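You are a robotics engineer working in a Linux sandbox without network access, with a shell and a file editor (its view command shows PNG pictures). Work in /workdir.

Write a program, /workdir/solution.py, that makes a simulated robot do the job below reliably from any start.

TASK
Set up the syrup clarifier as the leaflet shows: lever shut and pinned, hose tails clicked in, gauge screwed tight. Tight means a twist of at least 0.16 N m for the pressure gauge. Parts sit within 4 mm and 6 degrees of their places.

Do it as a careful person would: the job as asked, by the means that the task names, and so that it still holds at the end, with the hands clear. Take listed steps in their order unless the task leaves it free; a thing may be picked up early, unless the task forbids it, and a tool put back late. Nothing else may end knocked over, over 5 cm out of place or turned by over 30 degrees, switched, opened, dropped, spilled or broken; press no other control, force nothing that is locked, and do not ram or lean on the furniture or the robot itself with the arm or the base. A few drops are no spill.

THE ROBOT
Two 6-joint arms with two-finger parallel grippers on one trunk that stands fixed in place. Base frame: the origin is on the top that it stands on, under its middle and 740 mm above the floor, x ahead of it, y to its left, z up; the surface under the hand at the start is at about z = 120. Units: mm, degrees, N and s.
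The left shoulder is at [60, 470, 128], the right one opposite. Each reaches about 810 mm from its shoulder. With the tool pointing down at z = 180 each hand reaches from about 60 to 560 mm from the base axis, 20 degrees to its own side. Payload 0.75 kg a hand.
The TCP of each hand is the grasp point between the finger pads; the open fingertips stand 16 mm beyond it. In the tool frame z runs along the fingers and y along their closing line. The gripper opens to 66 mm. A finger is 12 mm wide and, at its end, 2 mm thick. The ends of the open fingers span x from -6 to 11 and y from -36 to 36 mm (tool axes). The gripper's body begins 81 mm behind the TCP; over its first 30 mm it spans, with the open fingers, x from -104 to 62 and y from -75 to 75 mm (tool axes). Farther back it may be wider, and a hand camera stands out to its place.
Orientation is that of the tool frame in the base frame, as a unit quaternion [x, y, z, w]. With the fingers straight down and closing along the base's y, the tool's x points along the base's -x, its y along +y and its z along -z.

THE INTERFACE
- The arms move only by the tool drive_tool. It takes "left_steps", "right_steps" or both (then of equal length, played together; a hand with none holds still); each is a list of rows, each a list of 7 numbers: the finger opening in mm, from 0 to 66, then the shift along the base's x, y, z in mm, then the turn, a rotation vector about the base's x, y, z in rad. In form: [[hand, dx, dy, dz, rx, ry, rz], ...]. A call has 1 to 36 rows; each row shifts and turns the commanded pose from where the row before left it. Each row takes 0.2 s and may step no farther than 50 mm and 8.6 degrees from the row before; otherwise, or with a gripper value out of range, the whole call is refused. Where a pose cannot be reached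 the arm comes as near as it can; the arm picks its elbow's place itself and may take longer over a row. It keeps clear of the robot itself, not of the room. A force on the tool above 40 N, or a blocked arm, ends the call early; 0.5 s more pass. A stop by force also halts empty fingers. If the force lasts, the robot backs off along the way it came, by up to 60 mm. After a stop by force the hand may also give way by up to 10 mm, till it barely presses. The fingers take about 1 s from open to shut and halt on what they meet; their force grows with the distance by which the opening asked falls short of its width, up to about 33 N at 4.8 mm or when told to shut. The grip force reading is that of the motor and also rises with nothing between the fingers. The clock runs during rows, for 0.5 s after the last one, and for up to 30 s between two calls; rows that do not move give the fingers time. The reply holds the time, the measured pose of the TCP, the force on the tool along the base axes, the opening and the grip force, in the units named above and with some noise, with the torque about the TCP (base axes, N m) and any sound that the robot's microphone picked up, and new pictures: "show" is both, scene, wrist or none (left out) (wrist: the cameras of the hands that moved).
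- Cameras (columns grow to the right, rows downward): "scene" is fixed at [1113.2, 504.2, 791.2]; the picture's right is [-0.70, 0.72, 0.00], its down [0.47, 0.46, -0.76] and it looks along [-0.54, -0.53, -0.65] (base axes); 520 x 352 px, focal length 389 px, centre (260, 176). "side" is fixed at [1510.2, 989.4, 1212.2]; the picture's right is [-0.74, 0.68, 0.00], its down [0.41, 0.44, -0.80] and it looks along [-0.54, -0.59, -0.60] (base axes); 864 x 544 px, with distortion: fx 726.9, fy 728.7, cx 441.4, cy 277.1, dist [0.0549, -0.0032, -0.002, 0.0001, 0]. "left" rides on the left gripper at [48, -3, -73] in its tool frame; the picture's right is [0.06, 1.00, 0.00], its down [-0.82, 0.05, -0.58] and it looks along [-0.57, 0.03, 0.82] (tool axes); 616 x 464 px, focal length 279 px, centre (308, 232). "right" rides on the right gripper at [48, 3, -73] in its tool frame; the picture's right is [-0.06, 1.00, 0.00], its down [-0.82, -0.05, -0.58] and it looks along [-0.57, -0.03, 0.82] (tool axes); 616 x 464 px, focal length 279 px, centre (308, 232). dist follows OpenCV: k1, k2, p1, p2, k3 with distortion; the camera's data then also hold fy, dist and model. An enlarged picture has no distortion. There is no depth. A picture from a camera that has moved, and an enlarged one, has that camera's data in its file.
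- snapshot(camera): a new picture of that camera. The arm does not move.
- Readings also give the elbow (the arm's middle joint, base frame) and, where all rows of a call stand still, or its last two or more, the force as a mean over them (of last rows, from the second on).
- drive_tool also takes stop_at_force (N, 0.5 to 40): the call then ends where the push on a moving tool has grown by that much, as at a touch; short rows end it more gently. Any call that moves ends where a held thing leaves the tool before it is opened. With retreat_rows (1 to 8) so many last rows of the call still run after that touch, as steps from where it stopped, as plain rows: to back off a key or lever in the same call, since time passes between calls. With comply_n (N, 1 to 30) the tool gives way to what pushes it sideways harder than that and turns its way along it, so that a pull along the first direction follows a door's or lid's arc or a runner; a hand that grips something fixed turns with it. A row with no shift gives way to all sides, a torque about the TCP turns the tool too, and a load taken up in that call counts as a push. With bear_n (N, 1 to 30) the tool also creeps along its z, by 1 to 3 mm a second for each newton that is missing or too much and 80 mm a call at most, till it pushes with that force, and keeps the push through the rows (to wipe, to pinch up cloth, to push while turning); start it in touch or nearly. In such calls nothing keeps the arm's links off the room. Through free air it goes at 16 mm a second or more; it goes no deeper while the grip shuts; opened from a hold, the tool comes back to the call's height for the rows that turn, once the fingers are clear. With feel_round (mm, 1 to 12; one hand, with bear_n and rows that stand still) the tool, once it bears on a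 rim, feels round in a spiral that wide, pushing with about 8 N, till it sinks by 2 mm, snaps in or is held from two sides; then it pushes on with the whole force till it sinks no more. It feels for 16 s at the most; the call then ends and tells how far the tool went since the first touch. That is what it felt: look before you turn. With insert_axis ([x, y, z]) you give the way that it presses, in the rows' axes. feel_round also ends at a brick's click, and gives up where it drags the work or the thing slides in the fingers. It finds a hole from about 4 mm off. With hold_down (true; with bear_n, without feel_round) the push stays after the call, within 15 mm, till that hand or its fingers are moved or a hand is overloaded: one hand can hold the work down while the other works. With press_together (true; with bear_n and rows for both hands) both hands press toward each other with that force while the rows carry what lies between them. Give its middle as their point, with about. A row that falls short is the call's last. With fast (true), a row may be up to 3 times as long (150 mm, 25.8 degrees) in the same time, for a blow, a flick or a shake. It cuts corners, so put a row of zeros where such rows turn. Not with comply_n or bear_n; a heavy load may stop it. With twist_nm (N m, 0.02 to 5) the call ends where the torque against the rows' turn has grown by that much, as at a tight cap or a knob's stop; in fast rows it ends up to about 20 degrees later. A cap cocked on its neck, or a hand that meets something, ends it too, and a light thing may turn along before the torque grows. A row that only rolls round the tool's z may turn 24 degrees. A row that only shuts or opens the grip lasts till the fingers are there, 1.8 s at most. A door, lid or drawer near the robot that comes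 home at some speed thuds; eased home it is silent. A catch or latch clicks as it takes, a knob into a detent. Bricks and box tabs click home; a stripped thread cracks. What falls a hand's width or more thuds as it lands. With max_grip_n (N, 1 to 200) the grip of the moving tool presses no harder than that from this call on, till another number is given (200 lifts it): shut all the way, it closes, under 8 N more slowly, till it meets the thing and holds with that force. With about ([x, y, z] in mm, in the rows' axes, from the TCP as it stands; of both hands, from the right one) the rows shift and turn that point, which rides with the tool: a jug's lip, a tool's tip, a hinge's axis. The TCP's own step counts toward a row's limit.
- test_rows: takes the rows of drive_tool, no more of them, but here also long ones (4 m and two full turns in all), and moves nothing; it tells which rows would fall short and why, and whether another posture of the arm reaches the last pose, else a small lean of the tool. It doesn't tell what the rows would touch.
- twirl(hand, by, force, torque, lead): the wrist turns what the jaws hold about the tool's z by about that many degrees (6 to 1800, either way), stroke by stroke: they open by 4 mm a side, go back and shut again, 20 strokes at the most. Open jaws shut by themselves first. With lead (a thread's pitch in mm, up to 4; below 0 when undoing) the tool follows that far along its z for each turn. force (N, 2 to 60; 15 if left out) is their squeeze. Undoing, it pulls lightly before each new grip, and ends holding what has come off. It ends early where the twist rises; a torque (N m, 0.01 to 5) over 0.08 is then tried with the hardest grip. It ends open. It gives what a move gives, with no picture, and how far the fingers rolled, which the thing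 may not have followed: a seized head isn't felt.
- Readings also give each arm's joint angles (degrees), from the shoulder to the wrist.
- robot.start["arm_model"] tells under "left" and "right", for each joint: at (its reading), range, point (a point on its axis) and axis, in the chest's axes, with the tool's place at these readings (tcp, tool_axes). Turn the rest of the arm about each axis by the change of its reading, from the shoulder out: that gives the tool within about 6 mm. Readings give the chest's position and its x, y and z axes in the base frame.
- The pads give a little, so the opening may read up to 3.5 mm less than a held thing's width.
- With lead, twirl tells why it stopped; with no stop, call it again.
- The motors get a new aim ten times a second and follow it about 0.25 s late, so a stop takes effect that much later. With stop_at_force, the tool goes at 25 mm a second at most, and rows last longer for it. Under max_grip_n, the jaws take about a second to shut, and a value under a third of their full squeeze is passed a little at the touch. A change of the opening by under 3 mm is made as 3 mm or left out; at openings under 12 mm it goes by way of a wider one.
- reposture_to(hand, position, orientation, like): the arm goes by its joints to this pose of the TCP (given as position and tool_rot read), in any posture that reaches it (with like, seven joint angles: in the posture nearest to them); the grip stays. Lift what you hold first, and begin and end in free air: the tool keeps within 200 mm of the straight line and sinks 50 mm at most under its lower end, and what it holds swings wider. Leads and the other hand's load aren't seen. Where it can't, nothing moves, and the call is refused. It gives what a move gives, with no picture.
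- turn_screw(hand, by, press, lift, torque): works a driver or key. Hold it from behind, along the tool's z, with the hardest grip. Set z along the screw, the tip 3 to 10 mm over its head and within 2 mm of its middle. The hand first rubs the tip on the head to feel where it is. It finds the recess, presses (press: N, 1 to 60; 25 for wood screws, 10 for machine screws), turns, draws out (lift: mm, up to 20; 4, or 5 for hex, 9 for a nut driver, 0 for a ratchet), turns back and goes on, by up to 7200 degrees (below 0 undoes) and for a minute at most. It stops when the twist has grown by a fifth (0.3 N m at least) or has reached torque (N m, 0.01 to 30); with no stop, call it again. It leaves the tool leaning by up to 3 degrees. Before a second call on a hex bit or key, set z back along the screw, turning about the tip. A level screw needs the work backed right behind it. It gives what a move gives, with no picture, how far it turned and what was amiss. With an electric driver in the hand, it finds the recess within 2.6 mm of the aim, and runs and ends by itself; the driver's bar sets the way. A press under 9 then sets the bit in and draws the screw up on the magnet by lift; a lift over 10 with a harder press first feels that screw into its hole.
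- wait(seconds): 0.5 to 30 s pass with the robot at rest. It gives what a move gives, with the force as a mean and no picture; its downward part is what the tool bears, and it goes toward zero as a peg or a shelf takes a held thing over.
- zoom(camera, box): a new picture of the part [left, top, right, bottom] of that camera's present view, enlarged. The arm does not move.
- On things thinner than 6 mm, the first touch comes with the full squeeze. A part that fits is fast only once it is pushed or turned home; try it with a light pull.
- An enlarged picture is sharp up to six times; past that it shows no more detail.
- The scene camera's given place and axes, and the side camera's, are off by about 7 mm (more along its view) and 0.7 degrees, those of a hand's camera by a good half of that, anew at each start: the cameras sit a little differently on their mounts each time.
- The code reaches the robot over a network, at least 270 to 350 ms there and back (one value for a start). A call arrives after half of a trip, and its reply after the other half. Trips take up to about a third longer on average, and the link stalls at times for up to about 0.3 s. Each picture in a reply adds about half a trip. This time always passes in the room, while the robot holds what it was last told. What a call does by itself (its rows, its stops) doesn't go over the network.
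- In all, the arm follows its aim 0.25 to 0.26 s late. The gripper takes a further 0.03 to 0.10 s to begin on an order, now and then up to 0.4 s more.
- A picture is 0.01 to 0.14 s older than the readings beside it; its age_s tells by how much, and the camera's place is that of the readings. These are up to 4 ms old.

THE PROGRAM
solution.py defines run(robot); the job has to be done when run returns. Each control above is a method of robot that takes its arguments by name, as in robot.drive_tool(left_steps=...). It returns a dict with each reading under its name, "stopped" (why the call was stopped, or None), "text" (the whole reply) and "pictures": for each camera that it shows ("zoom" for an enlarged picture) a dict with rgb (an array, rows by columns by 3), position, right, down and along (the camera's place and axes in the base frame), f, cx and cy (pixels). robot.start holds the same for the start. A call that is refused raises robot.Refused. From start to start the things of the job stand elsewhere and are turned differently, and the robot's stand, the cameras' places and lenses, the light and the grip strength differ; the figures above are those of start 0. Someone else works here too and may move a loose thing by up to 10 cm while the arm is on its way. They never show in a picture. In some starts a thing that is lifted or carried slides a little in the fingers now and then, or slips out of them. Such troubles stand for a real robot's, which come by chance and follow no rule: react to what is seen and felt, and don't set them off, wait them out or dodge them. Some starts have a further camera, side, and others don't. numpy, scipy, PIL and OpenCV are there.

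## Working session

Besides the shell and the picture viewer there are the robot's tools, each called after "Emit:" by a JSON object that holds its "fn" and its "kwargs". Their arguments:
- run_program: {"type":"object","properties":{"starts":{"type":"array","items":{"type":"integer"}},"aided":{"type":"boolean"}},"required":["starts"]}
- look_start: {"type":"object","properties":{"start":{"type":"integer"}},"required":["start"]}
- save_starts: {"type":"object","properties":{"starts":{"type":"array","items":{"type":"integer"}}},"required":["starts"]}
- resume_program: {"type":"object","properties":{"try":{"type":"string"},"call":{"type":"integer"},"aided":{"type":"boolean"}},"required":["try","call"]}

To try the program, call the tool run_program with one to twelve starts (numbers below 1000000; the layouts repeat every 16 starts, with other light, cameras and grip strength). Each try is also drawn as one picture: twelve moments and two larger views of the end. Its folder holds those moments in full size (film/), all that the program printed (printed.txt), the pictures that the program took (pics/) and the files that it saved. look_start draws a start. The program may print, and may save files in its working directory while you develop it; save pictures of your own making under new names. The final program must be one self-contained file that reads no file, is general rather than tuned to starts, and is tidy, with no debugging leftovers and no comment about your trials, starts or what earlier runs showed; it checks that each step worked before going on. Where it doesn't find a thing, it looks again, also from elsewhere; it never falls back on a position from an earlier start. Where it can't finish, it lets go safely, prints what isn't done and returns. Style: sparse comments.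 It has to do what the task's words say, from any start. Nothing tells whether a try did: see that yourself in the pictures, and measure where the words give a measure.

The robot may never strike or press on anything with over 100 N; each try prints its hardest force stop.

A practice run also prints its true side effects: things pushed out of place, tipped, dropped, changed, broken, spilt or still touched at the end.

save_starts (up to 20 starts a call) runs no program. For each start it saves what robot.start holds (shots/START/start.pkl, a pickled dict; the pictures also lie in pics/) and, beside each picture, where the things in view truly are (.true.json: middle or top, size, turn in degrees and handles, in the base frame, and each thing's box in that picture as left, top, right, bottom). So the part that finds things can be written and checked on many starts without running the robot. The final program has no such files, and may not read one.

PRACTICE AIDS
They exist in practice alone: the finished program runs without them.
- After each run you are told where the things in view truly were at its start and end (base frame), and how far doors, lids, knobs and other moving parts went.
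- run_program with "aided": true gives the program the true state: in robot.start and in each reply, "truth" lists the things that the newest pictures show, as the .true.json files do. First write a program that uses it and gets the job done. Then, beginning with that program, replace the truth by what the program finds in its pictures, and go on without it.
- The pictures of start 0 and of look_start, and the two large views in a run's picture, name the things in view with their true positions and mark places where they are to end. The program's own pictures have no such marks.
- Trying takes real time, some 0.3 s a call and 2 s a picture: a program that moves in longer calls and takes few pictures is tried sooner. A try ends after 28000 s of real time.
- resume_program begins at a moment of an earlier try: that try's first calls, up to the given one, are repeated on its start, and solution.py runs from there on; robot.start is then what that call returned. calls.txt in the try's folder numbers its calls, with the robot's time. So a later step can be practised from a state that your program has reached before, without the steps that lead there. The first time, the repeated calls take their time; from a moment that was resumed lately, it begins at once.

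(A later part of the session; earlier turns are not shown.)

View /workdir/pics/m.png

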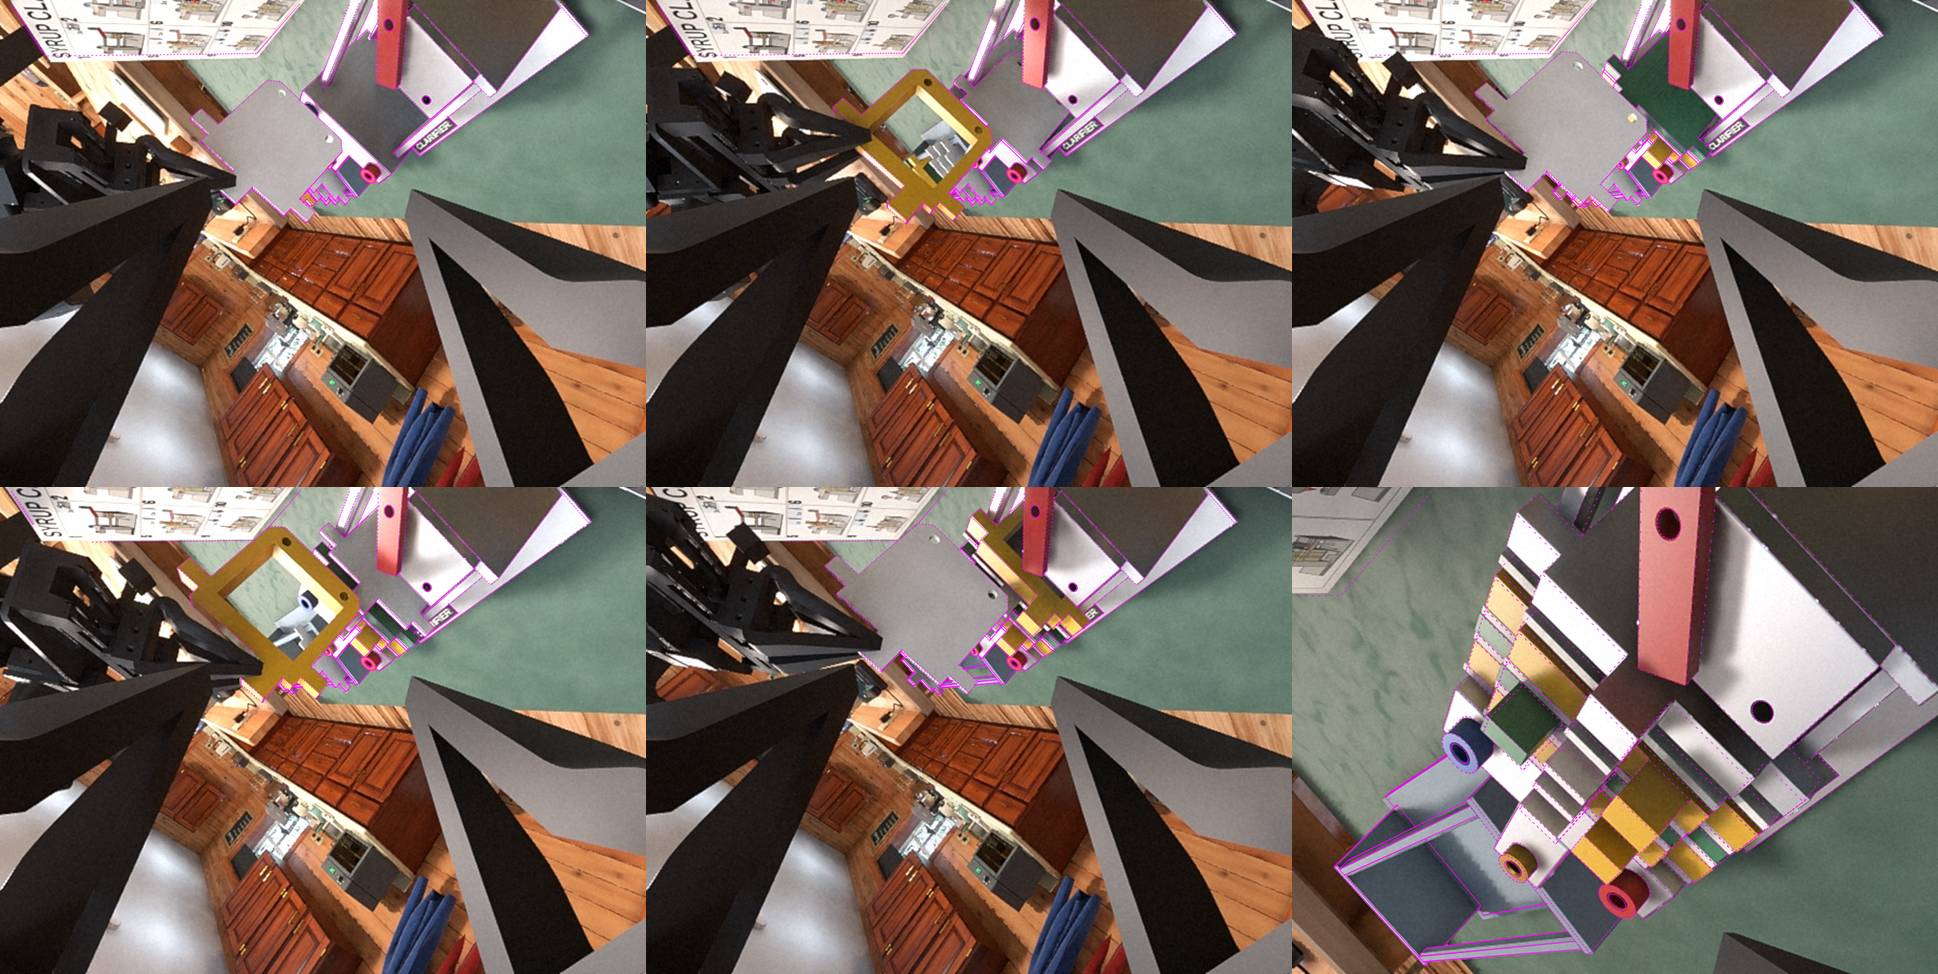

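```bash
cd /workdir; wc -l src/*.py dev/*.py; cat src/a_geometry.py src/b_things.py
```

```text
   204 src/a_geometry.py
    84 src/b_things.py
   203 src/c_vision.py
   181 src/d_arms.py
   275 src/e_cell.py
   145 src/f_press.py
    44 src/g_handling.py
    55 src/h_plates.py
    14 src/z_trace.py
    27 dev/ba.py
     3 dev/build.py
    25 dev/dims.py
    72 dev/ex.py
   137 dev/geo.py
    47 dev/harness.py
    37 dev/kin.py
    16 dev/layouts.py
  1205 dev/lib.py
    35 dev/models0.py
    11 dev/mont.py
    11 dev/pic.py
    19 dev/t1.py
    20 dev/t10.py
    21 dev/t11.py
    25 dev/t12.py
    19 dev/t13.py
    27 dev/t14.py
    21 dev/t15.py
    18 dev/t16.py
    17 dev/t17.py
    20 dev/t18.py
    12 dev/t19.py
    25 dev/t2.py
    14 dev/t20.py
    23 dev/t3.py
    26 dev/t4.py
    22 dev/t5.py
    47 dev/t6.py
    13 dev/t7.py
    21 dev/t8.py
     9 dev/t9.py
    25 dev/truth.py
  3275 total
"""Sets up the syrup clarifier: pan, plate stack, lever, pin, hose tails and gauge."""
import itertools

import cv2
import numpy as np
from scipy.optimize import least_squares
from scipy.spatial.transform import Rotation

# ---------------------------------------------------------------- poses (mm, degrees)


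def turn(axis, degrees):
    c, s = np.cos(np.radians(degrees)), np.sin(np.radians(degrees))
    i, j = (axis + 1) % 3, (axis + 2) % 3
    T = np.eye(4)
    T[i, i], T[i, j], T[j, i], T[j, j] = c, -s, s, c
    return T


def rx(degrees):
    return turn(0, degrees)


def ry(degrees):
    return turn(1, degrees)


def rz(degrees):
    return turn(2, degrees)


def at(x=0.0, y=0.0, z=0.0):
    T = np.eye(4)
    T[:3, 3] = x, y, z
    return T


def flat(x, y, yaw):
    return at(x, y) @ rz(yaw)


def inv(T):
    U = np.eye(4)
    U[:3, :3] = T[:3, :3].T
    U[:3, 3] = -U[:3, :3] @ T[:3, 3]
    return U


def apply(T, points):
    return np.asarray(points, float) @ T[:3, :3].T + T[:3, 3]


def twist(x):
    T = at(*x[:3])
    T[:3, :3] = cv2.Rodrigues(np.radians(np.array(x[3:], float)))[0]
    return T


def untwist(T):
    return np.r_[T[:3, 3], Rotation.from_matrix(T[:3, :3]).as_rotvec(degrees=True)]


def wrap(degrees):
    return (degrees + 180) % 360 - 180


def bearing(v):
    return np.degrees(np.arctan2(v[1], v[0]))


def yaw_of(T):
    return bearing(T[:3, 0])


def tilt_of(T):
    return np.degrees(np.arccos(np.clip(T[2, 2], -1, 1)))


def norm(v):
    return np.linalg.norm(v, axis=-1)


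def between(A, B, s):
    x = untwist(inv(A) @ B)
    return A @ twist(x * s)


def leaning(azimuth, tilt, roll=0.0):
    """Fingers down, leant toward the azimuth; with roll 0 the camera is on the lower side."""
    return rz(azimuth) @ ry(180 - tilt) @ rz(roll)


# ---------------------------------------------------------------- shapes


class Piece:
    """A convex solid between two polygons, or only the mouth of a hole."""

    def __init__(self, low, high, colour=None, smooth=False, solid=True):
        self.low, self.high, self.colour, self.smooth, self.solid = low, high, colour, smooth, solid

    def moved(self, T):
        return Piece(apply(T, self.low), apply(T, self.high), self.colour, self.smooth, self.solid)


def moved(T, pieces):
    return [p.moved(T) for p in pieces]


def prism(outline, z0, z1, colour=None, top=None, **kind):
    lift = lambda xy, z: np.c_[np.array(xy, float), np.full(len(xy), float(z))]
    return Piece(lift(outline, z0), lift(outline if top is None else top, z1), colour, **kind)


def rectangle(x0, x1, y0, y1):
    return [(x0, y0), (x1, y0), (x1, y1), (x0, y1)]


def box(x0, x1, y0, y1, z0, z1, colour=None):
    return prism(rectangle(x0, x1, y0, y1), z0, z1, colour)


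def rod(x, y, radius, z0, z1, colour=None, top=None, solid=True):
    a = np.arange(24) * np.pi / 12
    ring = np.c_[np.cos(a), np.sin(a)]
    return prism(ring * radius + (x, y), z0, z1, colour, ring * (top or radius) + (x, y), smooth=True, solid=solid)


def hole(x, y, radius, z):
    return rod(x, y, radius, z - 1, z, solid=False)


class Shape:
    """Pieces with points along their edges, for fitting to pictures and for clearance."""
    SIDES = 14

    def __init__(self, pieces, step=2.5):
        self.pieces = pieces
        edges, planes = [], []
        for p in pieces:
            low2, high2 = np.roll(p.low, -1, 0), np.roll(p.high, -1, 0)
            side = np.cross(low2 - p.low, p.high - p.low)
            side /= norm(side)[:, None]
            up = np.cross(p.high[1] - p.high[0], p.high[2] - p.high[1])
            up = np.tile(up / norm(up), (len(side), 1))
            no = np.zeros((len(side), 1))
            edges.append(np.c_[p.high, high2, side, up, no, no + p.solid])
            if p.solid:
                edges.append(np.c_[p.low, low2, side, -up, no, no + 1])
                edges.append(np.c_[p.low, p.high, side, np.roll(side, 1, 0), no + p.smooth, no + 1])
                k = 2 if len(side) > 12 else 1
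                out = np.cross(np.roll(p.low, -k, 0) - p.low, p.high - p.low)[::k]
                out = np.r_[out / norm(out)[:, None], up[:1], -up[:1]]
                faces = np.c_[out, (out * np.r_[p.low[::k], p.high[:1], p.low[:1]]).sum(1)]
                planes.append(faces[np.arange(self.SIDES) % len(faces)])
        self.planes = np.concatenate(planes).astype(np.float32)
        edges = np.concatenate(edges)
        span = edges[:, 3:6] - edges[:, :3]
        count = np.maximum(1, np.round(norm(span) / step)).astype(int)
        e, span = np.repeat(edges, count, 0), np.repeat(span, count, 0)
        points = e[:, :3] + span * np.concatenate([(np.arange(n) + 0.5) / n for n in count])[:, None]
        a, b, smooth = e[:, 6:9], e[:, 9:12], e[:, 12] > 0
        in1, in2, in3 = (self.distance(points + 0.4 * v) < 0 for v in (a - b, b - a, a + b))
        keep = np.where(smooth, ~in3, (~in1 & ~in2) | ((in1 ^ in2) & in3)) | (e[:, 13] == 0)
        self.points, self.along = points[keep], (span / norm(span)[:, None])[keep]
        self.face1, self.face2, self.smooth = a[keep], b[keep], smooth[keep]
        self.skin = self.points[np.unique((self.points // 5).astype(int), axis=0, return_index=True)[1]]
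        self.low, self.high = points.min(0), points.max(0)
        self.middle, self.radius = (self.low + self.high) / 2, norm(self.high - self.low) / 2

    def distance(self, points):
        d = points.astype(np.float32) @ self.planes[:, :3].T - self.planes[:, 3]
        return d.reshape(len(points), len(self.planes) // self.SIDES, self.SIDES).max(2).min(1)

    def hides(self, eye, points, margin):
        room = self.planes[:, 3] + np.float32(margin) - self.planes[:, :3] @ eye.astype(np.float32)
        rate = (points - eye).astype(np.float32) @ self.planes[:, :3].T
        rate[np.abs(rate) < 1e-6] = 1e-6
        t = (room / rate).reshape(len(points), len(self.planes) // self.SIDES, self.SIDES)
        enters = (rate < 0).reshape(t.shape)
        return (np.where(enters, t, 0).max(2) < np.minimum(np.where(enters, 1, t).min(2), 1)).any(1)

    def visible(self, eye):
        f1, f2 = (((eye - self.points) * f).sum(1) > 0 for f in (self.face1, self.face2))
        i = np.flatnonzero(np.where(self.smooth, f1 ^ f2, f1 | f2))
        return i[~self.hides(eye, self.points[i], -0.4)]


def clearance(shape, T, others, limit=25.0):
    """The least gap between a shape and the table or the others, up to the limit."""
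    least = min(limit, apply(T, shape.skin)[:, 2].min())
    for other, U in others:
        V = inv(U) @ T
        if norm(apply(V, shape.middle) - other.middle) > shape.radius + other.radius + least:
            continue
        for a, b, W in ((shape, other, V), (other, shape, inv(V))):
            points = apply(W, a.skin)
            near = max(least, 0)
            points = points[((points > b.low - near) & (points < b.high + near)).all(1)]
            if len(points):
                least = min(least, b.distance(points).min())
    return float(least)


# ---------------------------------------------------------------- the things of the job
# The press: origin under the head's inner face, x from head to cam, y from front to back.

PRESS_MIDDLE = (24.0, -12.5, 0.0)
PIVOT, PIN_HOLE = (104.7, 0.0), (104.7, -36.2)
LEVER_OPEN, LEVER_SHUT, KNOB = 30.0, -90.0, 79.8
SOCKETS = {'red': (-16.4, -50.3), 'blue': (-16.4, 50.3)}
PORT = (-68.5, 0.0)
PRESS = Shape([
    box(-95, 143, -100, 75, 0, 5.2), box(-32, 0, -68, 68, 5.2, 129.4), box(-86, -32, -16.5, 16.5, 103.5, 129.4),
    *(rod(x, y, 10.5, 129.4, 142, colour) for colour, (x, y) in SOCKETS.items()),
    *(hole(x, y, 5.1, 142) for x, y in SOCKETS.values()),
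    rod(*PORT, 9.5, 129.4, 139.7, 'yellow'), hole(*PORT, 5.5, 139.7),
    box(134.8, 142.3, -68, 68, 5.2, 117.2), box(94.3, 142.3, -50.2, 14, 118.3, 127.8), hole(*PIN_HOLE, 3.7, 127.8),
    box(0, 134.8, 54.3, 61.7, 94.5, 107), box(0, 134.8, -61.7, -54.3, 94.5, 107),
    rod(*PIVOT, 5, 5.2, 67.7), rod(*PIVOT, 4, 91.7, 118.3),
    prism([(81.2, -49.3), (81.2, 54), (73.6, 54), (73.6, -34.2), (80.2, -49.3)], 5.2, 11.2),
    box(0, 81.2, 54, 59, 5.2, 11.2), box(-90.4, -5.2, -95.4, -77.7, 5.2, 5.65)])
LEVER = Shape([box(-8.8, 88.6, -9, 9, 131.3, 139, 'red'), hole(36.2, 0, 3.7, 139), rod(0, -8, 22, 67.7, 91.7),
               rod(KNOB, 0, 9.1, 139, 168, top=11.2), rod(KNOB, 0, 11.2, 168, 172.4, top=7)])

# The plates: origin at the middle of the top edge, x across the thickness.
PLATE_KINDS = {'pad': (2, 0, 'white'), 'frame': (8, -29, 'yellow'), 'ribbed': (5, 29, 'green'), 'end': (7, 0, None)}
RACKED = ['pad'] * 4 + ['frame', 'frame', 'ribbed', 'end']
STACK = ['pad', 'frame', 'pad', 'ribbed', 'pad', 'frame', 'pad', 'end']
RACK_TOP, PRESS_TOP = 119.0, 129.6


def plate_pieces(half, tab, colour):
    body = prism([(-40.6, -100), (40.6, -100), (50, -90.6), (50, 0), (-50, 0), (-50, -90.6)], -half, half, colour)
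    upright = [body, box(-70, 70, -22.5, -10, -half, half, colour), box(tab - 11, tab + 11, 0, 22, -half, half, colour)]
    return moved(rz(90) @ rx(90), upright)


def rack_slot(i):
    return at(118.8 - 33.6 * i, 0, RACK_TOP)


PLATES = {kind: Shape(plate_pieces(*size)) for kind, size in PLATE_KINDS.items()}
RACK = Shape([box(-150, 150, -78.5, 78.5, 0, 6),
              box(140.3, 146.5, -65.8, 65.8, 6, 96.5), box(-146.5, -140.3, -65.8, 65.8, 6, 96.5),
              box(-140.3, 140.3, 54, 61.5, 84, 96.1), box(-140.3, 140.3, -61.5, -54, 84, 96.1)])

# The tray: origin under the middle of its block, y toward the gauge.
TRAY = Shape([box(-146, 38.6, -111, 111, 0, 11), box(-20, 20, -101, 101, 11, 41.3), hole(0, -82.8, 3.3, 41.3)])
TRAY_SEATS = {'red': at(0, -35.4, 41.3), 'blue': at(0, 15.2, 41.3), 'gauge': at(0, 75.9, 41.3)}

# Tails, gauge and pin: origin where they come to rest on their seat, z up their axis.
TAILS = {colour: Shape([rod(0, 0, 4.5, -11, 0), rod(0, 0, 9.5, 0, 14.2, colour), rod(0, 0, 5.6, 14.2, 21.7),
                        rod(0, 0, 5.6, 21.7, 28.3, top=4.5), rod(0, 0, 5.6, 28.3, 35.5, top=4.5)], 1.5) for colour in SOCKETS}
GAUGE = Shape([rod(0, 0, 4.5, -8, 0), rod(0, 0, 6.5, 0, 14, 'yellow'),
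               rod(0, 0, 20.9, -10, 10, 'black').moved(at(z=34.4) @ rx(90))], 1.5)
PIN = Shape([rod(0, 0, 1.6, -24.3, -21.2, top=2.8), rod(0, 0, 2.8, -21.2, 0), rod(0, 0, 8.1, 0, 15.2, 'black'),
             rod(0, 0, 8.1, 15.2, 18.3, top=6)], 1.0)

# The pan: origin under its middle, y toward its nose.
PAN = Shape([box(-33.4, 33.4, -75.4, 75.4, 0, 1.3), box(-33.4, -32.1, -73, 73, 1.3, 12.6), box(32.1, 33.4, -73, 73, 1.3, 12.6),
             box(-31, 31, 74.1, 75.4, 1.3, 12.6), box(-31, 31, -75.4, -74.1, 1.3, 12.6), box(-15, 15, -78, -75.4, 2, 39.5)], 2.0)
PAN_HOME = at(36.8, -21.4, 5.2)


def hand_shape(width):
    pieces = [prism([(-20, -75), (20, -75), (33, -20), (33, 20), (20, 75), (-20, 75), (-33, 20), (-33, -20)], -102, -77),
              box(-55, 20, -16, 16, -135, -102), rod(0, 0, 36, -235, -130),
              box(-105, -55, -22, 22, -130, -84), box(30, 63, -11, 11, -89, -69)]
    finger = [prism(rectangle(-26, 22, 6.5, 28), -52, 16, top=rectangle(-1.5, 8.5, 0, 1.8)), box(-28, 24, 6.5, 28, -77, -52)]
    return Shape(pieces + both_fingers(finger, width), 3.0)


def both_fingers(finger, width):
    one = moved(at(y=width / 2), finger)
    return one + [Piece(p.low[::-1] * (1, -1, 1), p.high[::-1] * (1, -1, 1)) for p in one]


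def finger_ends(width):
    finger = prism(rectangle(-16.1, 16.5, 4, 20.2), -25, 16, top=rectangle(-1.5, 8.55, 0, 1.75))
    return Shape(both_fingers([finger], width), 1.0)


FOREARM_SHAPE = Shape([rod(0, 0, 30, -30, 330)], 15.0)

# The leaflet leans on a foot along x, its face toward -y.
LEAFLET = Shape([prism(rectangle(-210, 210, -96.5, -92), 0, 265, 'white', top=rectangle(-210, 210, 55, 59)),
                 box(-210, 210, -92, 96.5, 0, 3)], 5.0)
```

```bash
cd /workdir; cat src/c_vision.py src/d_arms.py
```

```text
# ---------------------------------------------------------------- pictures


class View:
    """A picture with the pose of its camera."""

    def __init__(self, camera, picture):
        self.camera, self.rgb = camera, np.asarray(picture['rgb'])
        self.image = cv2.GaussianBlur(self.rgb.astype(np.float32), (0, 0), 0.7)
        self.image *= np.clip(120 / self.image.mean(), 0.8, 2.0)
        self.f, self.centre = picture['f'], np.array([picture['cx'], picture['cy']]) - 0.5
        self.size = np.array(self.rgb.shape[1::-1])
        self.given = at(*picture['position'])
        axes = np.stack([picture['right'], picture['down'], picture['along']], 1)
        self.given[:3, :3] = Rotation.from_matrix(axes).as_matrix()
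        self.pose, self.hands = self.given, []

    def project(self, points):
        X = apply(inv(self.pose), points)
        return X[..., :2] / np.maximum(X[..., 2:], 1) * self.f + self.centre

    def shows(self, points, others=()):
        u = self.project(points)
        ok = ((u > 3) & (u < self.size - 4)).all(1)
        for shape, T, margin in [(*o, 0.8) for o in self.hands] + [(*o, -0.4) for o in others]:
            if ok.any():
                U = inv(T)
                ok[ok] = ~shape.hides(apply(U, self.pose[:3, 3]), apply(U, points[ok]), margin)
        return ok

    def outline(self, shape, T, others=()):
        """The shape's edge points that this view shows, with their pixels and normals."""
        i = shape.visible(apply(inv(T), self.pose[:3, 3]))
        i = i[self.shows(apply(T, shape.points[i]), others)]
        points = apply(T, shape.points[i])
        u = self.project(points)
        t = self.project(apply(T, shape.points[i] + 0.1 * shape.along[i])) - u
        ok = norm(t) * norm(points - self.pose[:3, 3]) / self.f > 0.02
        t = t[ok] / norm(t[ok])[:, None]
        return i[ok], u[ok], np.c_[-t[:, 1], t[:, 0]]

    def edges(self, u, normal, radius):
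        """For each pixel, how far along its normal the likeliest edge lies, and its weight."""
        step = 0.5 if radius < 8 else 1.0
        s = np.arange(-radius - 1, radius + 1.01, step)
        profile = 0
        for k in (-1.5, 0, 1.5):
            grid = (u[:, None] + normal[:, None] * s[:, None] + normal[:, None, ::-1] * (k, -k)).astype(np.float32)
            profile = profile + cv2.remap(self.image, grid, None, cv2.INTER_LINEAR, borderMode=cv2.BORDER_REPLICATE)
        k = int(1 / step)
        s, g = s[k:-k], norm(profile[:, 2 * k:] - profile[:, :-2 * k]) / 3
        peak = np.zeros(g.shape, bool)
        peak[:, 1:-1] = (g[:, 1:-1] >= g[:, :-2]) & (g[:, 1:-1] > g[:, 2:])
        score = np.where(peak & (g > 10), g / (g + 25) * np.exp(-0.5 * (s / (0.6 * radius)) ** 2), 0)
        i, j = np.arange(len(u)), np.clip(score.argmax(1), 1, len(s) - 2)
        a, b, c = g[i, j - 1], g[i, j], g[i, j + 1]
        offset = s[j] + step * np.clip(0.5 * (a - c) / np.minimum(a - 2 * b + c, -1e-6), -0.5, 0.5)
        return offset, np.where(score[i, j] > 0, b / (b + 25), 0)

    def slopes(self, T, points, normal):
        """How each point moves along its normal under a small twist of the shape."""
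        V = inv(self.pose) @ T
        X = apply(V, points)
        g = (np.c_[normal, -(normal * X[:, :2]).sum(1) / X[:, 2]] * self.f / X[:, 2:]) @ V[:3, :3]
        return np.c_[g, np.radians(np.cross(points, g))]

    def level(self, z, xs, ys):
        """The picture laid on the plane at height z."""
        X, Y = np.meshgrid(xs, ys, indexing='ij')
        u = self.project(np.stack([X, Y, np.full(X.shape, z)], -1)).astype(np.float32)
        return cv2.remap(self.image, u, None, cv2.INTER_LINEAR, borderMode=cv2.BORDER_REPLICATE)


def colour_score(image, colour):
    r, g, b = np.moveaxis(image, -1, 0)
    total = r + g + b + 30
    score = {'red': lambda: ((r - np.maximum(g, b)) / total - 0.15) / 0.15,
             'blue': lambda: ((b - np.maximum(r, g)) / total - 0.08) / 0.12,
             'yellow': lambda: ((np.minimum(r, g) - b) / total - 0.1) / 0.1,
             'green': lambda: ((g - np.maximum(r, b)) / total - 0.06) / 0.08,
             'white': lambda: (image.min(-1) / (image.max(-1) + 10) - 0.7) / 0.12 * (total > 360),
             'black': lambda: (110 - image.max(-1)) / 45}[colour]()
    return np.clip(score, 0, 1).astype(np.float32)


def edge_scores(image):
    """How clearly an edge of each of twelve directions passes each pixel."""
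    gx, gy = (cv2.Sobel(image, cv2.CV_32F, *d) / 4 for d in ((1, 0), (0, 1)))
    a, b, c = (gx * gx).sum(2), (gy * gy).sum(2), (gx * gy).sum(2)
    strength, angle = np.sqrt(a + b), 0.5 * np.arctan2(2 * c, a - b)
    scores = []
    for k in range(12):
        e = (strength / (strength + 25) * np.abs(np.cos(angle - k * np.pi / 12)) ** 16).astype(np.float32)
        e = cv2.GaussianBlur(cv2.dilate(e, np.ones((3, 3))), (0, 0), 1.0)
        scores.append(e - 0.7 * cv2.GaussianBlur(e, (0, 0), 6))
    return scores


def direction_bin(nx, ny):
    return np.round(np.arctan2(ny, nx) / (np.pi / 12)).astype(int) % 12


def some(indices, count):
    return np.random.RandomState(0).permutation(indices)[:count]


def search(shape, view, region, stances, cell=2.0, count=1):
    """The likeliest poses in the region (x0, x1, y0, y1) of the table, by edges and colours."""
    eye = view.pose[:3, 3] - (np.mean(region[:2]), np.mean(region[2:]), 0)
    marks = {}
    for p in shape.pieces:
        if p.colour:
            corners = np.r_[p.low, p.high]
            marks.setdefault(p.colour, []).extend(0.5 * (corners[::1 + len(corners) // 9] + corners.mean(0)))
    pad, pitch = int(max(norm(apply(T, shape.skin)[:, :2]).max() for T in stances[:4]) / cell) + 16, 4 * cell
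    xs, ys = (np.arange(a - pad * cell, b + pad * cell, cell) for a, b in (region[:2], region[2:]))
    nx, ny = len(xs) - 2 * pad, len(ys) - 2 * pad
    maps = {}

    def layer(z, kind):
        if (z, kind) not in maps:
            image = view.level(z, xs, ys)
            if isinstance(kind, str):
                maps[z, kind] = cv2.blur(colour_score(image, kind), (3, 3))
            else:
                maps.update({(z, k): e for k, e in enumerate(edge_scores(image))})
        return maps[z, kind]

    found = []
    for T in stances:
        i = some(shape.visible(apply(inv(T), eye)), 250)
        points, along = apply(T, shape.points[i]), shape.along[i] @ T[:3, :3].T
        along = along - (points - eye) * along[:, 2:] / (points - eye)[:, 2:]
        groups = [(points, direction_bin(along[:, 0], -along[:, 1]), 3.0 / len(i))]
        groups += [(apply(T, m), [c] * len(m), 1.0 / len(m) / len(marks)) for c, m in marks.items()]
        score = np.zeros((nx, ny), np.float32)
        for points, kinds, weight in groups:
            zs = pitch * np.round(points[:, 2:] / pitch)
            cells = np.round((points + (points - eye) * (zs - points[:, 2:]) / (points - eye)[:, 2:]) / cell).astype(int)
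            part = np.zeros_like(score)
            for (i, j, _), z, kind in zip(np.clip(cells + pad, 0, 2 * pad), zs[:, 0], kinds):
                part += layer(z, kind)[i:i + nx, j:j + ny]
            score += weight * part
        i, j = np.unravel_index(score.argmax(), score.shape)
        found.append((float(score[i, j]), at(xs[i + pad], ys[j + pad]) @ T))
    best = []
    for score, T in sorted(found, key=lambda f: -f[0]):
        if len(best) < count and all(norm(untwist(inv(U) @ T)) > 20 for _, U in best):
            best.append((score, T))
    return best


def align(shape, T, view, spread, others=(), reach=40):
    """A first match in one view, by sliding the outline over the picture."""
    i, u, normal = view.outline(shape, T, others)
    if len(i) < 12:
        return T
    k = some(len(i), 400)
    i, u, bins = i[k], u[k], direction_bin(normal[k, 0], normal[k, 1])
    maps = [np.pad(e, reach + 80) for e in edge_scores(view.image)]
    best = (-np.inf, u)
    for angle, scale in itertools.product((-4, -2, 0, 2, 4), (0.95, 1, 1.05)):
        v = (u - u.mean(0)) @ rz(angle)[:2, :2].T * scale + u.mean(0)
        corners = v.round().astype(int) + 80
        score = sum(maps[b][y:y + 2 * reach + 1, x:x + 2 * reach + 1] for (x, y), b in zip(corners, bins))
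        y, x = np.unravel_index(score.argmax(), score.shape)
        if score[y, x] > best[0]:
            best = score[y, x], v + (x - reach, y - reach)
    start = T
    for _ in range(4):
        miss = (best[1] - view.project(apply(T, shape.points[i]))).T.ravel()
        J = np.concatenate([view.slopes(T, shape.points[i], np.tile(e, (len(i), 1))) for e in np.eye(2)])
        prior = np.linalg.inv(spread)
        T = T @ twist(np.linalg.solve(J.T @ J / len(J) + prior, J.T @ miss / len(J) - prior @ untwist(inv(start) @ T)))
    return T


def fit(shape, T, views, spread, others=(), radii=(8, 6, 4, 3, 2.5)):
    """Refines a pose by the edges in the views. Gives it, the information on it, and the share of edges met."""
    start, prior = T, np.linalg.inv(spread)
    for radius in radii:
        rows = []
        for view in views:
            i, u, normal = view.outline(shape, T, others)
            if len(i):
                rows.append(np.c_[view.slopes(T, shape.points[i], normal), np.stack(view.edges(u, normal, radius), 1)])
        if sum(map(len, rows)) < 12:
            return start, np.zeros((6, 6)), 0.0
        rows = np.concatenate(rows)
        J, miss, weight = rows[:, :6], rows[:, 6], rows[:, 7] / radius ** 2 * 2
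        x, sofar = np.zeros(6), untwist(inv(start) @ T)
        for _ in range(5):
            w = weight / (1 + ((miss - J @ x) / (0.3 * radius)) ** 2) ** 2
            information = J.T @ (J * w[:, None])
            x = np.linalg.solve(information + prior, J.T @ (w * miss) - prior @ sofar)
        T = T @ twist(x)
    return T, information, float(np.mean((np.abs(miss - J @ x) < 0.4 * radii[-1]) & (weight > 0)))


def spread_of(*deviations):
    return np.diag(np.square(np.array(deviations, float)))


# ---------------------------------------------------------------- arms

SHOULDERS = {'left': np.array([60.0, 470.0, 128.0]), 'right': np.array([60.0, -470.0, 128.0])}
UPPER_ARM, CRANK, FOREARM = np.hypot(300, 60), np.degrees(np.arctan2(60, 300)), 300.0


class Trouble(Exception):
    """A step did not work."""


def forearm(side, q):
    return at(*SHOULDERS[side]) @ rz(q[0]) @ ry(q[1]) @ at(60, 0, 300) @ ry(q[2])


def forward(side, q):
    return forearm(side, q) @ at(z=FOREARM) @ rz(q[3]) @ ry(q[4]) @ rz(q[5]) @ at(z=200)


def inverse(side, T):
    w = T[:3, 3] - 200 * T[:3, 2] - SHOULDERS[side]
    bend = np.arccos(np.clip((w @ w - UPPER_ARM ** 2 - FOREARM ** 2) / (2 * UPPER_ARM * FOREARM), -1, 1))
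    lift = np.arctan2(norm(w[:2]), w[2]) - np.arctan2(FOREARM * np.sin(bend), UPPER_ARM + FOREARM * np.cos(bend))
    q = [bearing(w), np.degrees(lift) - CRANK, np.degrees(bend) + CRANK]
    M = (rz(q[0]) @ ry(q[1] + q[2])).T[:3, :3] @ T[:3, :3]
    return np.array(q + [bearing(M[:2, 2]), tilt_of(M), bearing((-M[2, 0], M[2, 1]))])


def strain(side, T):
    """Zero for an easy posture, one at the limit of what the arm should do."""
    q = inverse(side, T)
    reach = norm(T[:3, 3] - 200 * T[:3, 2] - SHOULDERS[side])
    spans = [(reach, 545, 592), (-reach, -280, -200), (q[1], 50, 65), (abs(q[3]), 80, 150),
             (q[4], 100, 120), (-q[4], -30, -14), (abs(q[5]), 140, 168)]
    return max(0, *((value - easy) / (limit - easy) for value, easy, limit in spans))


class Calibration:
    """A Kalman filter over the joints' offsets, the cameras' mounts and the places of the large things."""
    PARTS = {'left': slice(0, 6), 'left camera': slice(6, 12), 'right': slice(12, 18), 'right camera': slice(18, 24),
             'scene camera': slice(24, 30), 'press': slice(30, 33), 'rack': slice(33, 36), 'tray': slice(36, 39)}

    def __init__(self, start):
        arm = [1.2, 0.6, 0.7, 2, 2, 2.5] + [4, 4, 5, 0.45, 0.45, 0.45]
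        self.x, self.P = np.zeros(39), spread_of(*arm, *arm, 8, 8, 14, 0.8, 0.8, 0.8, *[1] * 9)
        self.mounts = {s: inv(read_pose(start, s)) @ View(s, start['pictures'][s]).given for s in SHOULDERS}

    def __getitem__(self, name):
        return self.x[self.PARTS[name]]

    def tool(self, view, x):
        q = inverse(view.camera, view.given @ inv(self.mounts[view.camera]))
        return forward(view.camera, q + x[self.PARTS[view.camera]])

    def camera(self, view, x):
        base = self.tool(view, x) @ self.mounts[view.camera] if view.camera in SHOULDERS else view.given
        return base @ twist(x[self.PARTS[view.camera + ' camera']])

    def seen(self, view, name, x):
        return inv(self.camera(view, x)) @ (self.tool(view, x) if name == 'fingers' else flat(*x[self.PARTS[name]]))

    def loosen(self, name, mm, degrees, place=None):
        k = self.PARTS[name]
        self.P[k, k] += spread_of(mm, mm, degrees)
        if place is not None:
            self.x[k] = place[0, 3], place[1, 3], yaw_of(place)

    def slopes(self, view, name):
        back = inv(self.seen(view, name, self.x))
        return np.array([untwist(back @ self.seen(view, name, self.x + e)) for e in np.eye(39) * 0.01]).T / 0.01

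    def spread(self, view, name):
        J = self.slopes(view, name)
        return J @ self.P @ J.T + spread_of(0.5, 0.5, 0.5, 0.15, 0.15, 0.15)

    def update(self, view, name, seen, information):
        """Takes in a pose seen from a camera; a large surprise means that the thing was moved."""
        noise = np.linalg.inv(information + 1e-4 * np.eye(6)) + spread_of(0.45, 0.45, 0.45, 0.13, 0.13, 0.1)
        J, miss = self.slopes(view, name), untwist(inv(self.seen(view, name, self.x)) @ seen)
        surprise = lambda: miss @ np.linalg.solve(J @ self.P @ J.T + noise, miss)
        if surprise() > 25 and name != 'fingers':
            self.loosen(name, 3, 1)
        if surprise() > 60:
            return False
        start = self.x
        for _ in range(2):
            J, miss = self.slopes(view, name), untwist(inv(self.seen(view, name, self.x)) @ seen)
            gain = self.P @ J.T @ np.linalg.inv(J @ self.P @ J.T + noise)
            self.x = start + gain @ (miss + J @ (self.x - start))
        rest = np.eye(39) - gain @ J
        self.P = rest @ self.P @ rest.T + gain @ noise @ gain.T
        return True


def read_pose(readings, side):
    T = at(*readings[side + '_position'])
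    T[:3, :3] = Rotation.from_quat(readings[side + '_tool_rot']).as_matrix()
    return T


class Arm:
    """One arm, in true poses: it allows for the joints' offsets, play and sag."""

    def __init__(self, cell, side):
        self.cell, self.side = cell, side
        self.command = read_pose(cell.readings, side)
        self.aim, self.play, self.trim = self.joints, np.zeros(6), np.zeros(6)
        self.opening, self.load = 66.0, None

    @property
    def joints(self):
        return inverse(self.side, read_pose(self.cell.readings, self.side)) + self.cell.calibration[self.side]

    @property
    def pose(self):
        return forward(self.side, self.joints)

    @property
    def width(self):
        return self.cell.readings[self.side + '_width']

    @property
    def force(self):
        return np.array(self.cell.readings[self.side + '_ft_force'])

    def radial(self, point):
        return bearing(np.asarray(point)[:2] - SHOULDERS[self.side][:2])

    def row(self, q):
        self.play = np.clip(self.play + (q - self.aim) / 0.15, -1, 1)
        self.aim = q
        out = norm((apply(forward(self.side, q), (0, 0, -110)) - SHOULDERS[self.side])[:2]) / 600
        play = np.array([0.12, 0.2 + 0.6 * out, 0.3, 0.2, 0.2, 0.2])
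        sag = np.array([0, 1.5 * out - 0.15, 0.45, 0, 0, 0])
        T = forward(self.side, q - self.cell.calibration[self.side] + play * self.play - sag + self.trim)
        step = np.r_[T[:3, 3] - self.command[:3, 3], np.radians(untwist(T @ inv(self.command))[3:])]
        self.command = T
        return [float(v) for v in (self.opening, *step)]

    def halt(self):
        self.command = read_pose(self.cell.readings, self.side)
        self.aim, self.play, self.trim = self.joints, np.zeros(6), np.zeros(6)

    def line(self, T, step=10.0, start=None):
        start = forward(self.side, self.aim) if start is None else start
        x = untwist(inv(start) @ T)
        n = int(max(norm(x[:3]), norm(x[3:]) * 5) / step) + 1
        return [inverse(self.side, start @ twist(x * (i + 1) / n)) for i in range(n)]

    def sweep(self, corners, step=28.0):
        """Joint waypoints through the corners, slower at both ends."""
        fine = np.concatenate([np.linspace(a, b, 16)[1:] for a, b in zip(corners, corners[1:])])
        fine = np.r_[corners[:1], fine]
        poses = [forward(self.side, q) for q in fine]
        steps = [untwist(inv(a) @ b) for a, b in zip(poses, poses[1:])]
        way = np.r_[0, np.cumsum([max(norm(x[:3]), norm(x[3:]) * 4.5) + 1e-6 for x in steps])]
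        weights = np.ones(int(way[-1] / step) + 2)
        weights[[0, -1]] = 0.5
        marks = np.cumsum(weights) / weights.sum() * way[-1]
        return list(np.stack([np.interp(marks, way, fine[:, j]) for j in range(6)], 1))

    def move(self, T, step=10.0, **options):
        return self.cell.drive({self: self.line(T, step)}, **options)

    def settle(self, T, point=(0, 0, 10), within=0.8, tries=4):
        """Trims the command till the given point of the tool lies where the pose T puts it."""
        goal = inverse(self.side, T)
        for _ in range(tries):
            miss = goal - self.joints
            if norm(apply(T, point) - apply(self.pose, point)) < within and np.abs(miss).max() < 1.0:
                break
            way = np.where(np.abs(miss) > (0.04, 0.15, 0.15, 0.15, 0.15, 0.15), np.sign(miss), self.play)
            self.trim += np.clip(0.8 * miss, -3, 3)
            self.aim, self.play = goal, way
            self.cell.drive({self: [goal]})
        return norm(apply(T, point) - apply(self.pose, point))

    def grip(self, opening, **options):
        self.cell.grip({self: opening}, **options)
        return self.width
```

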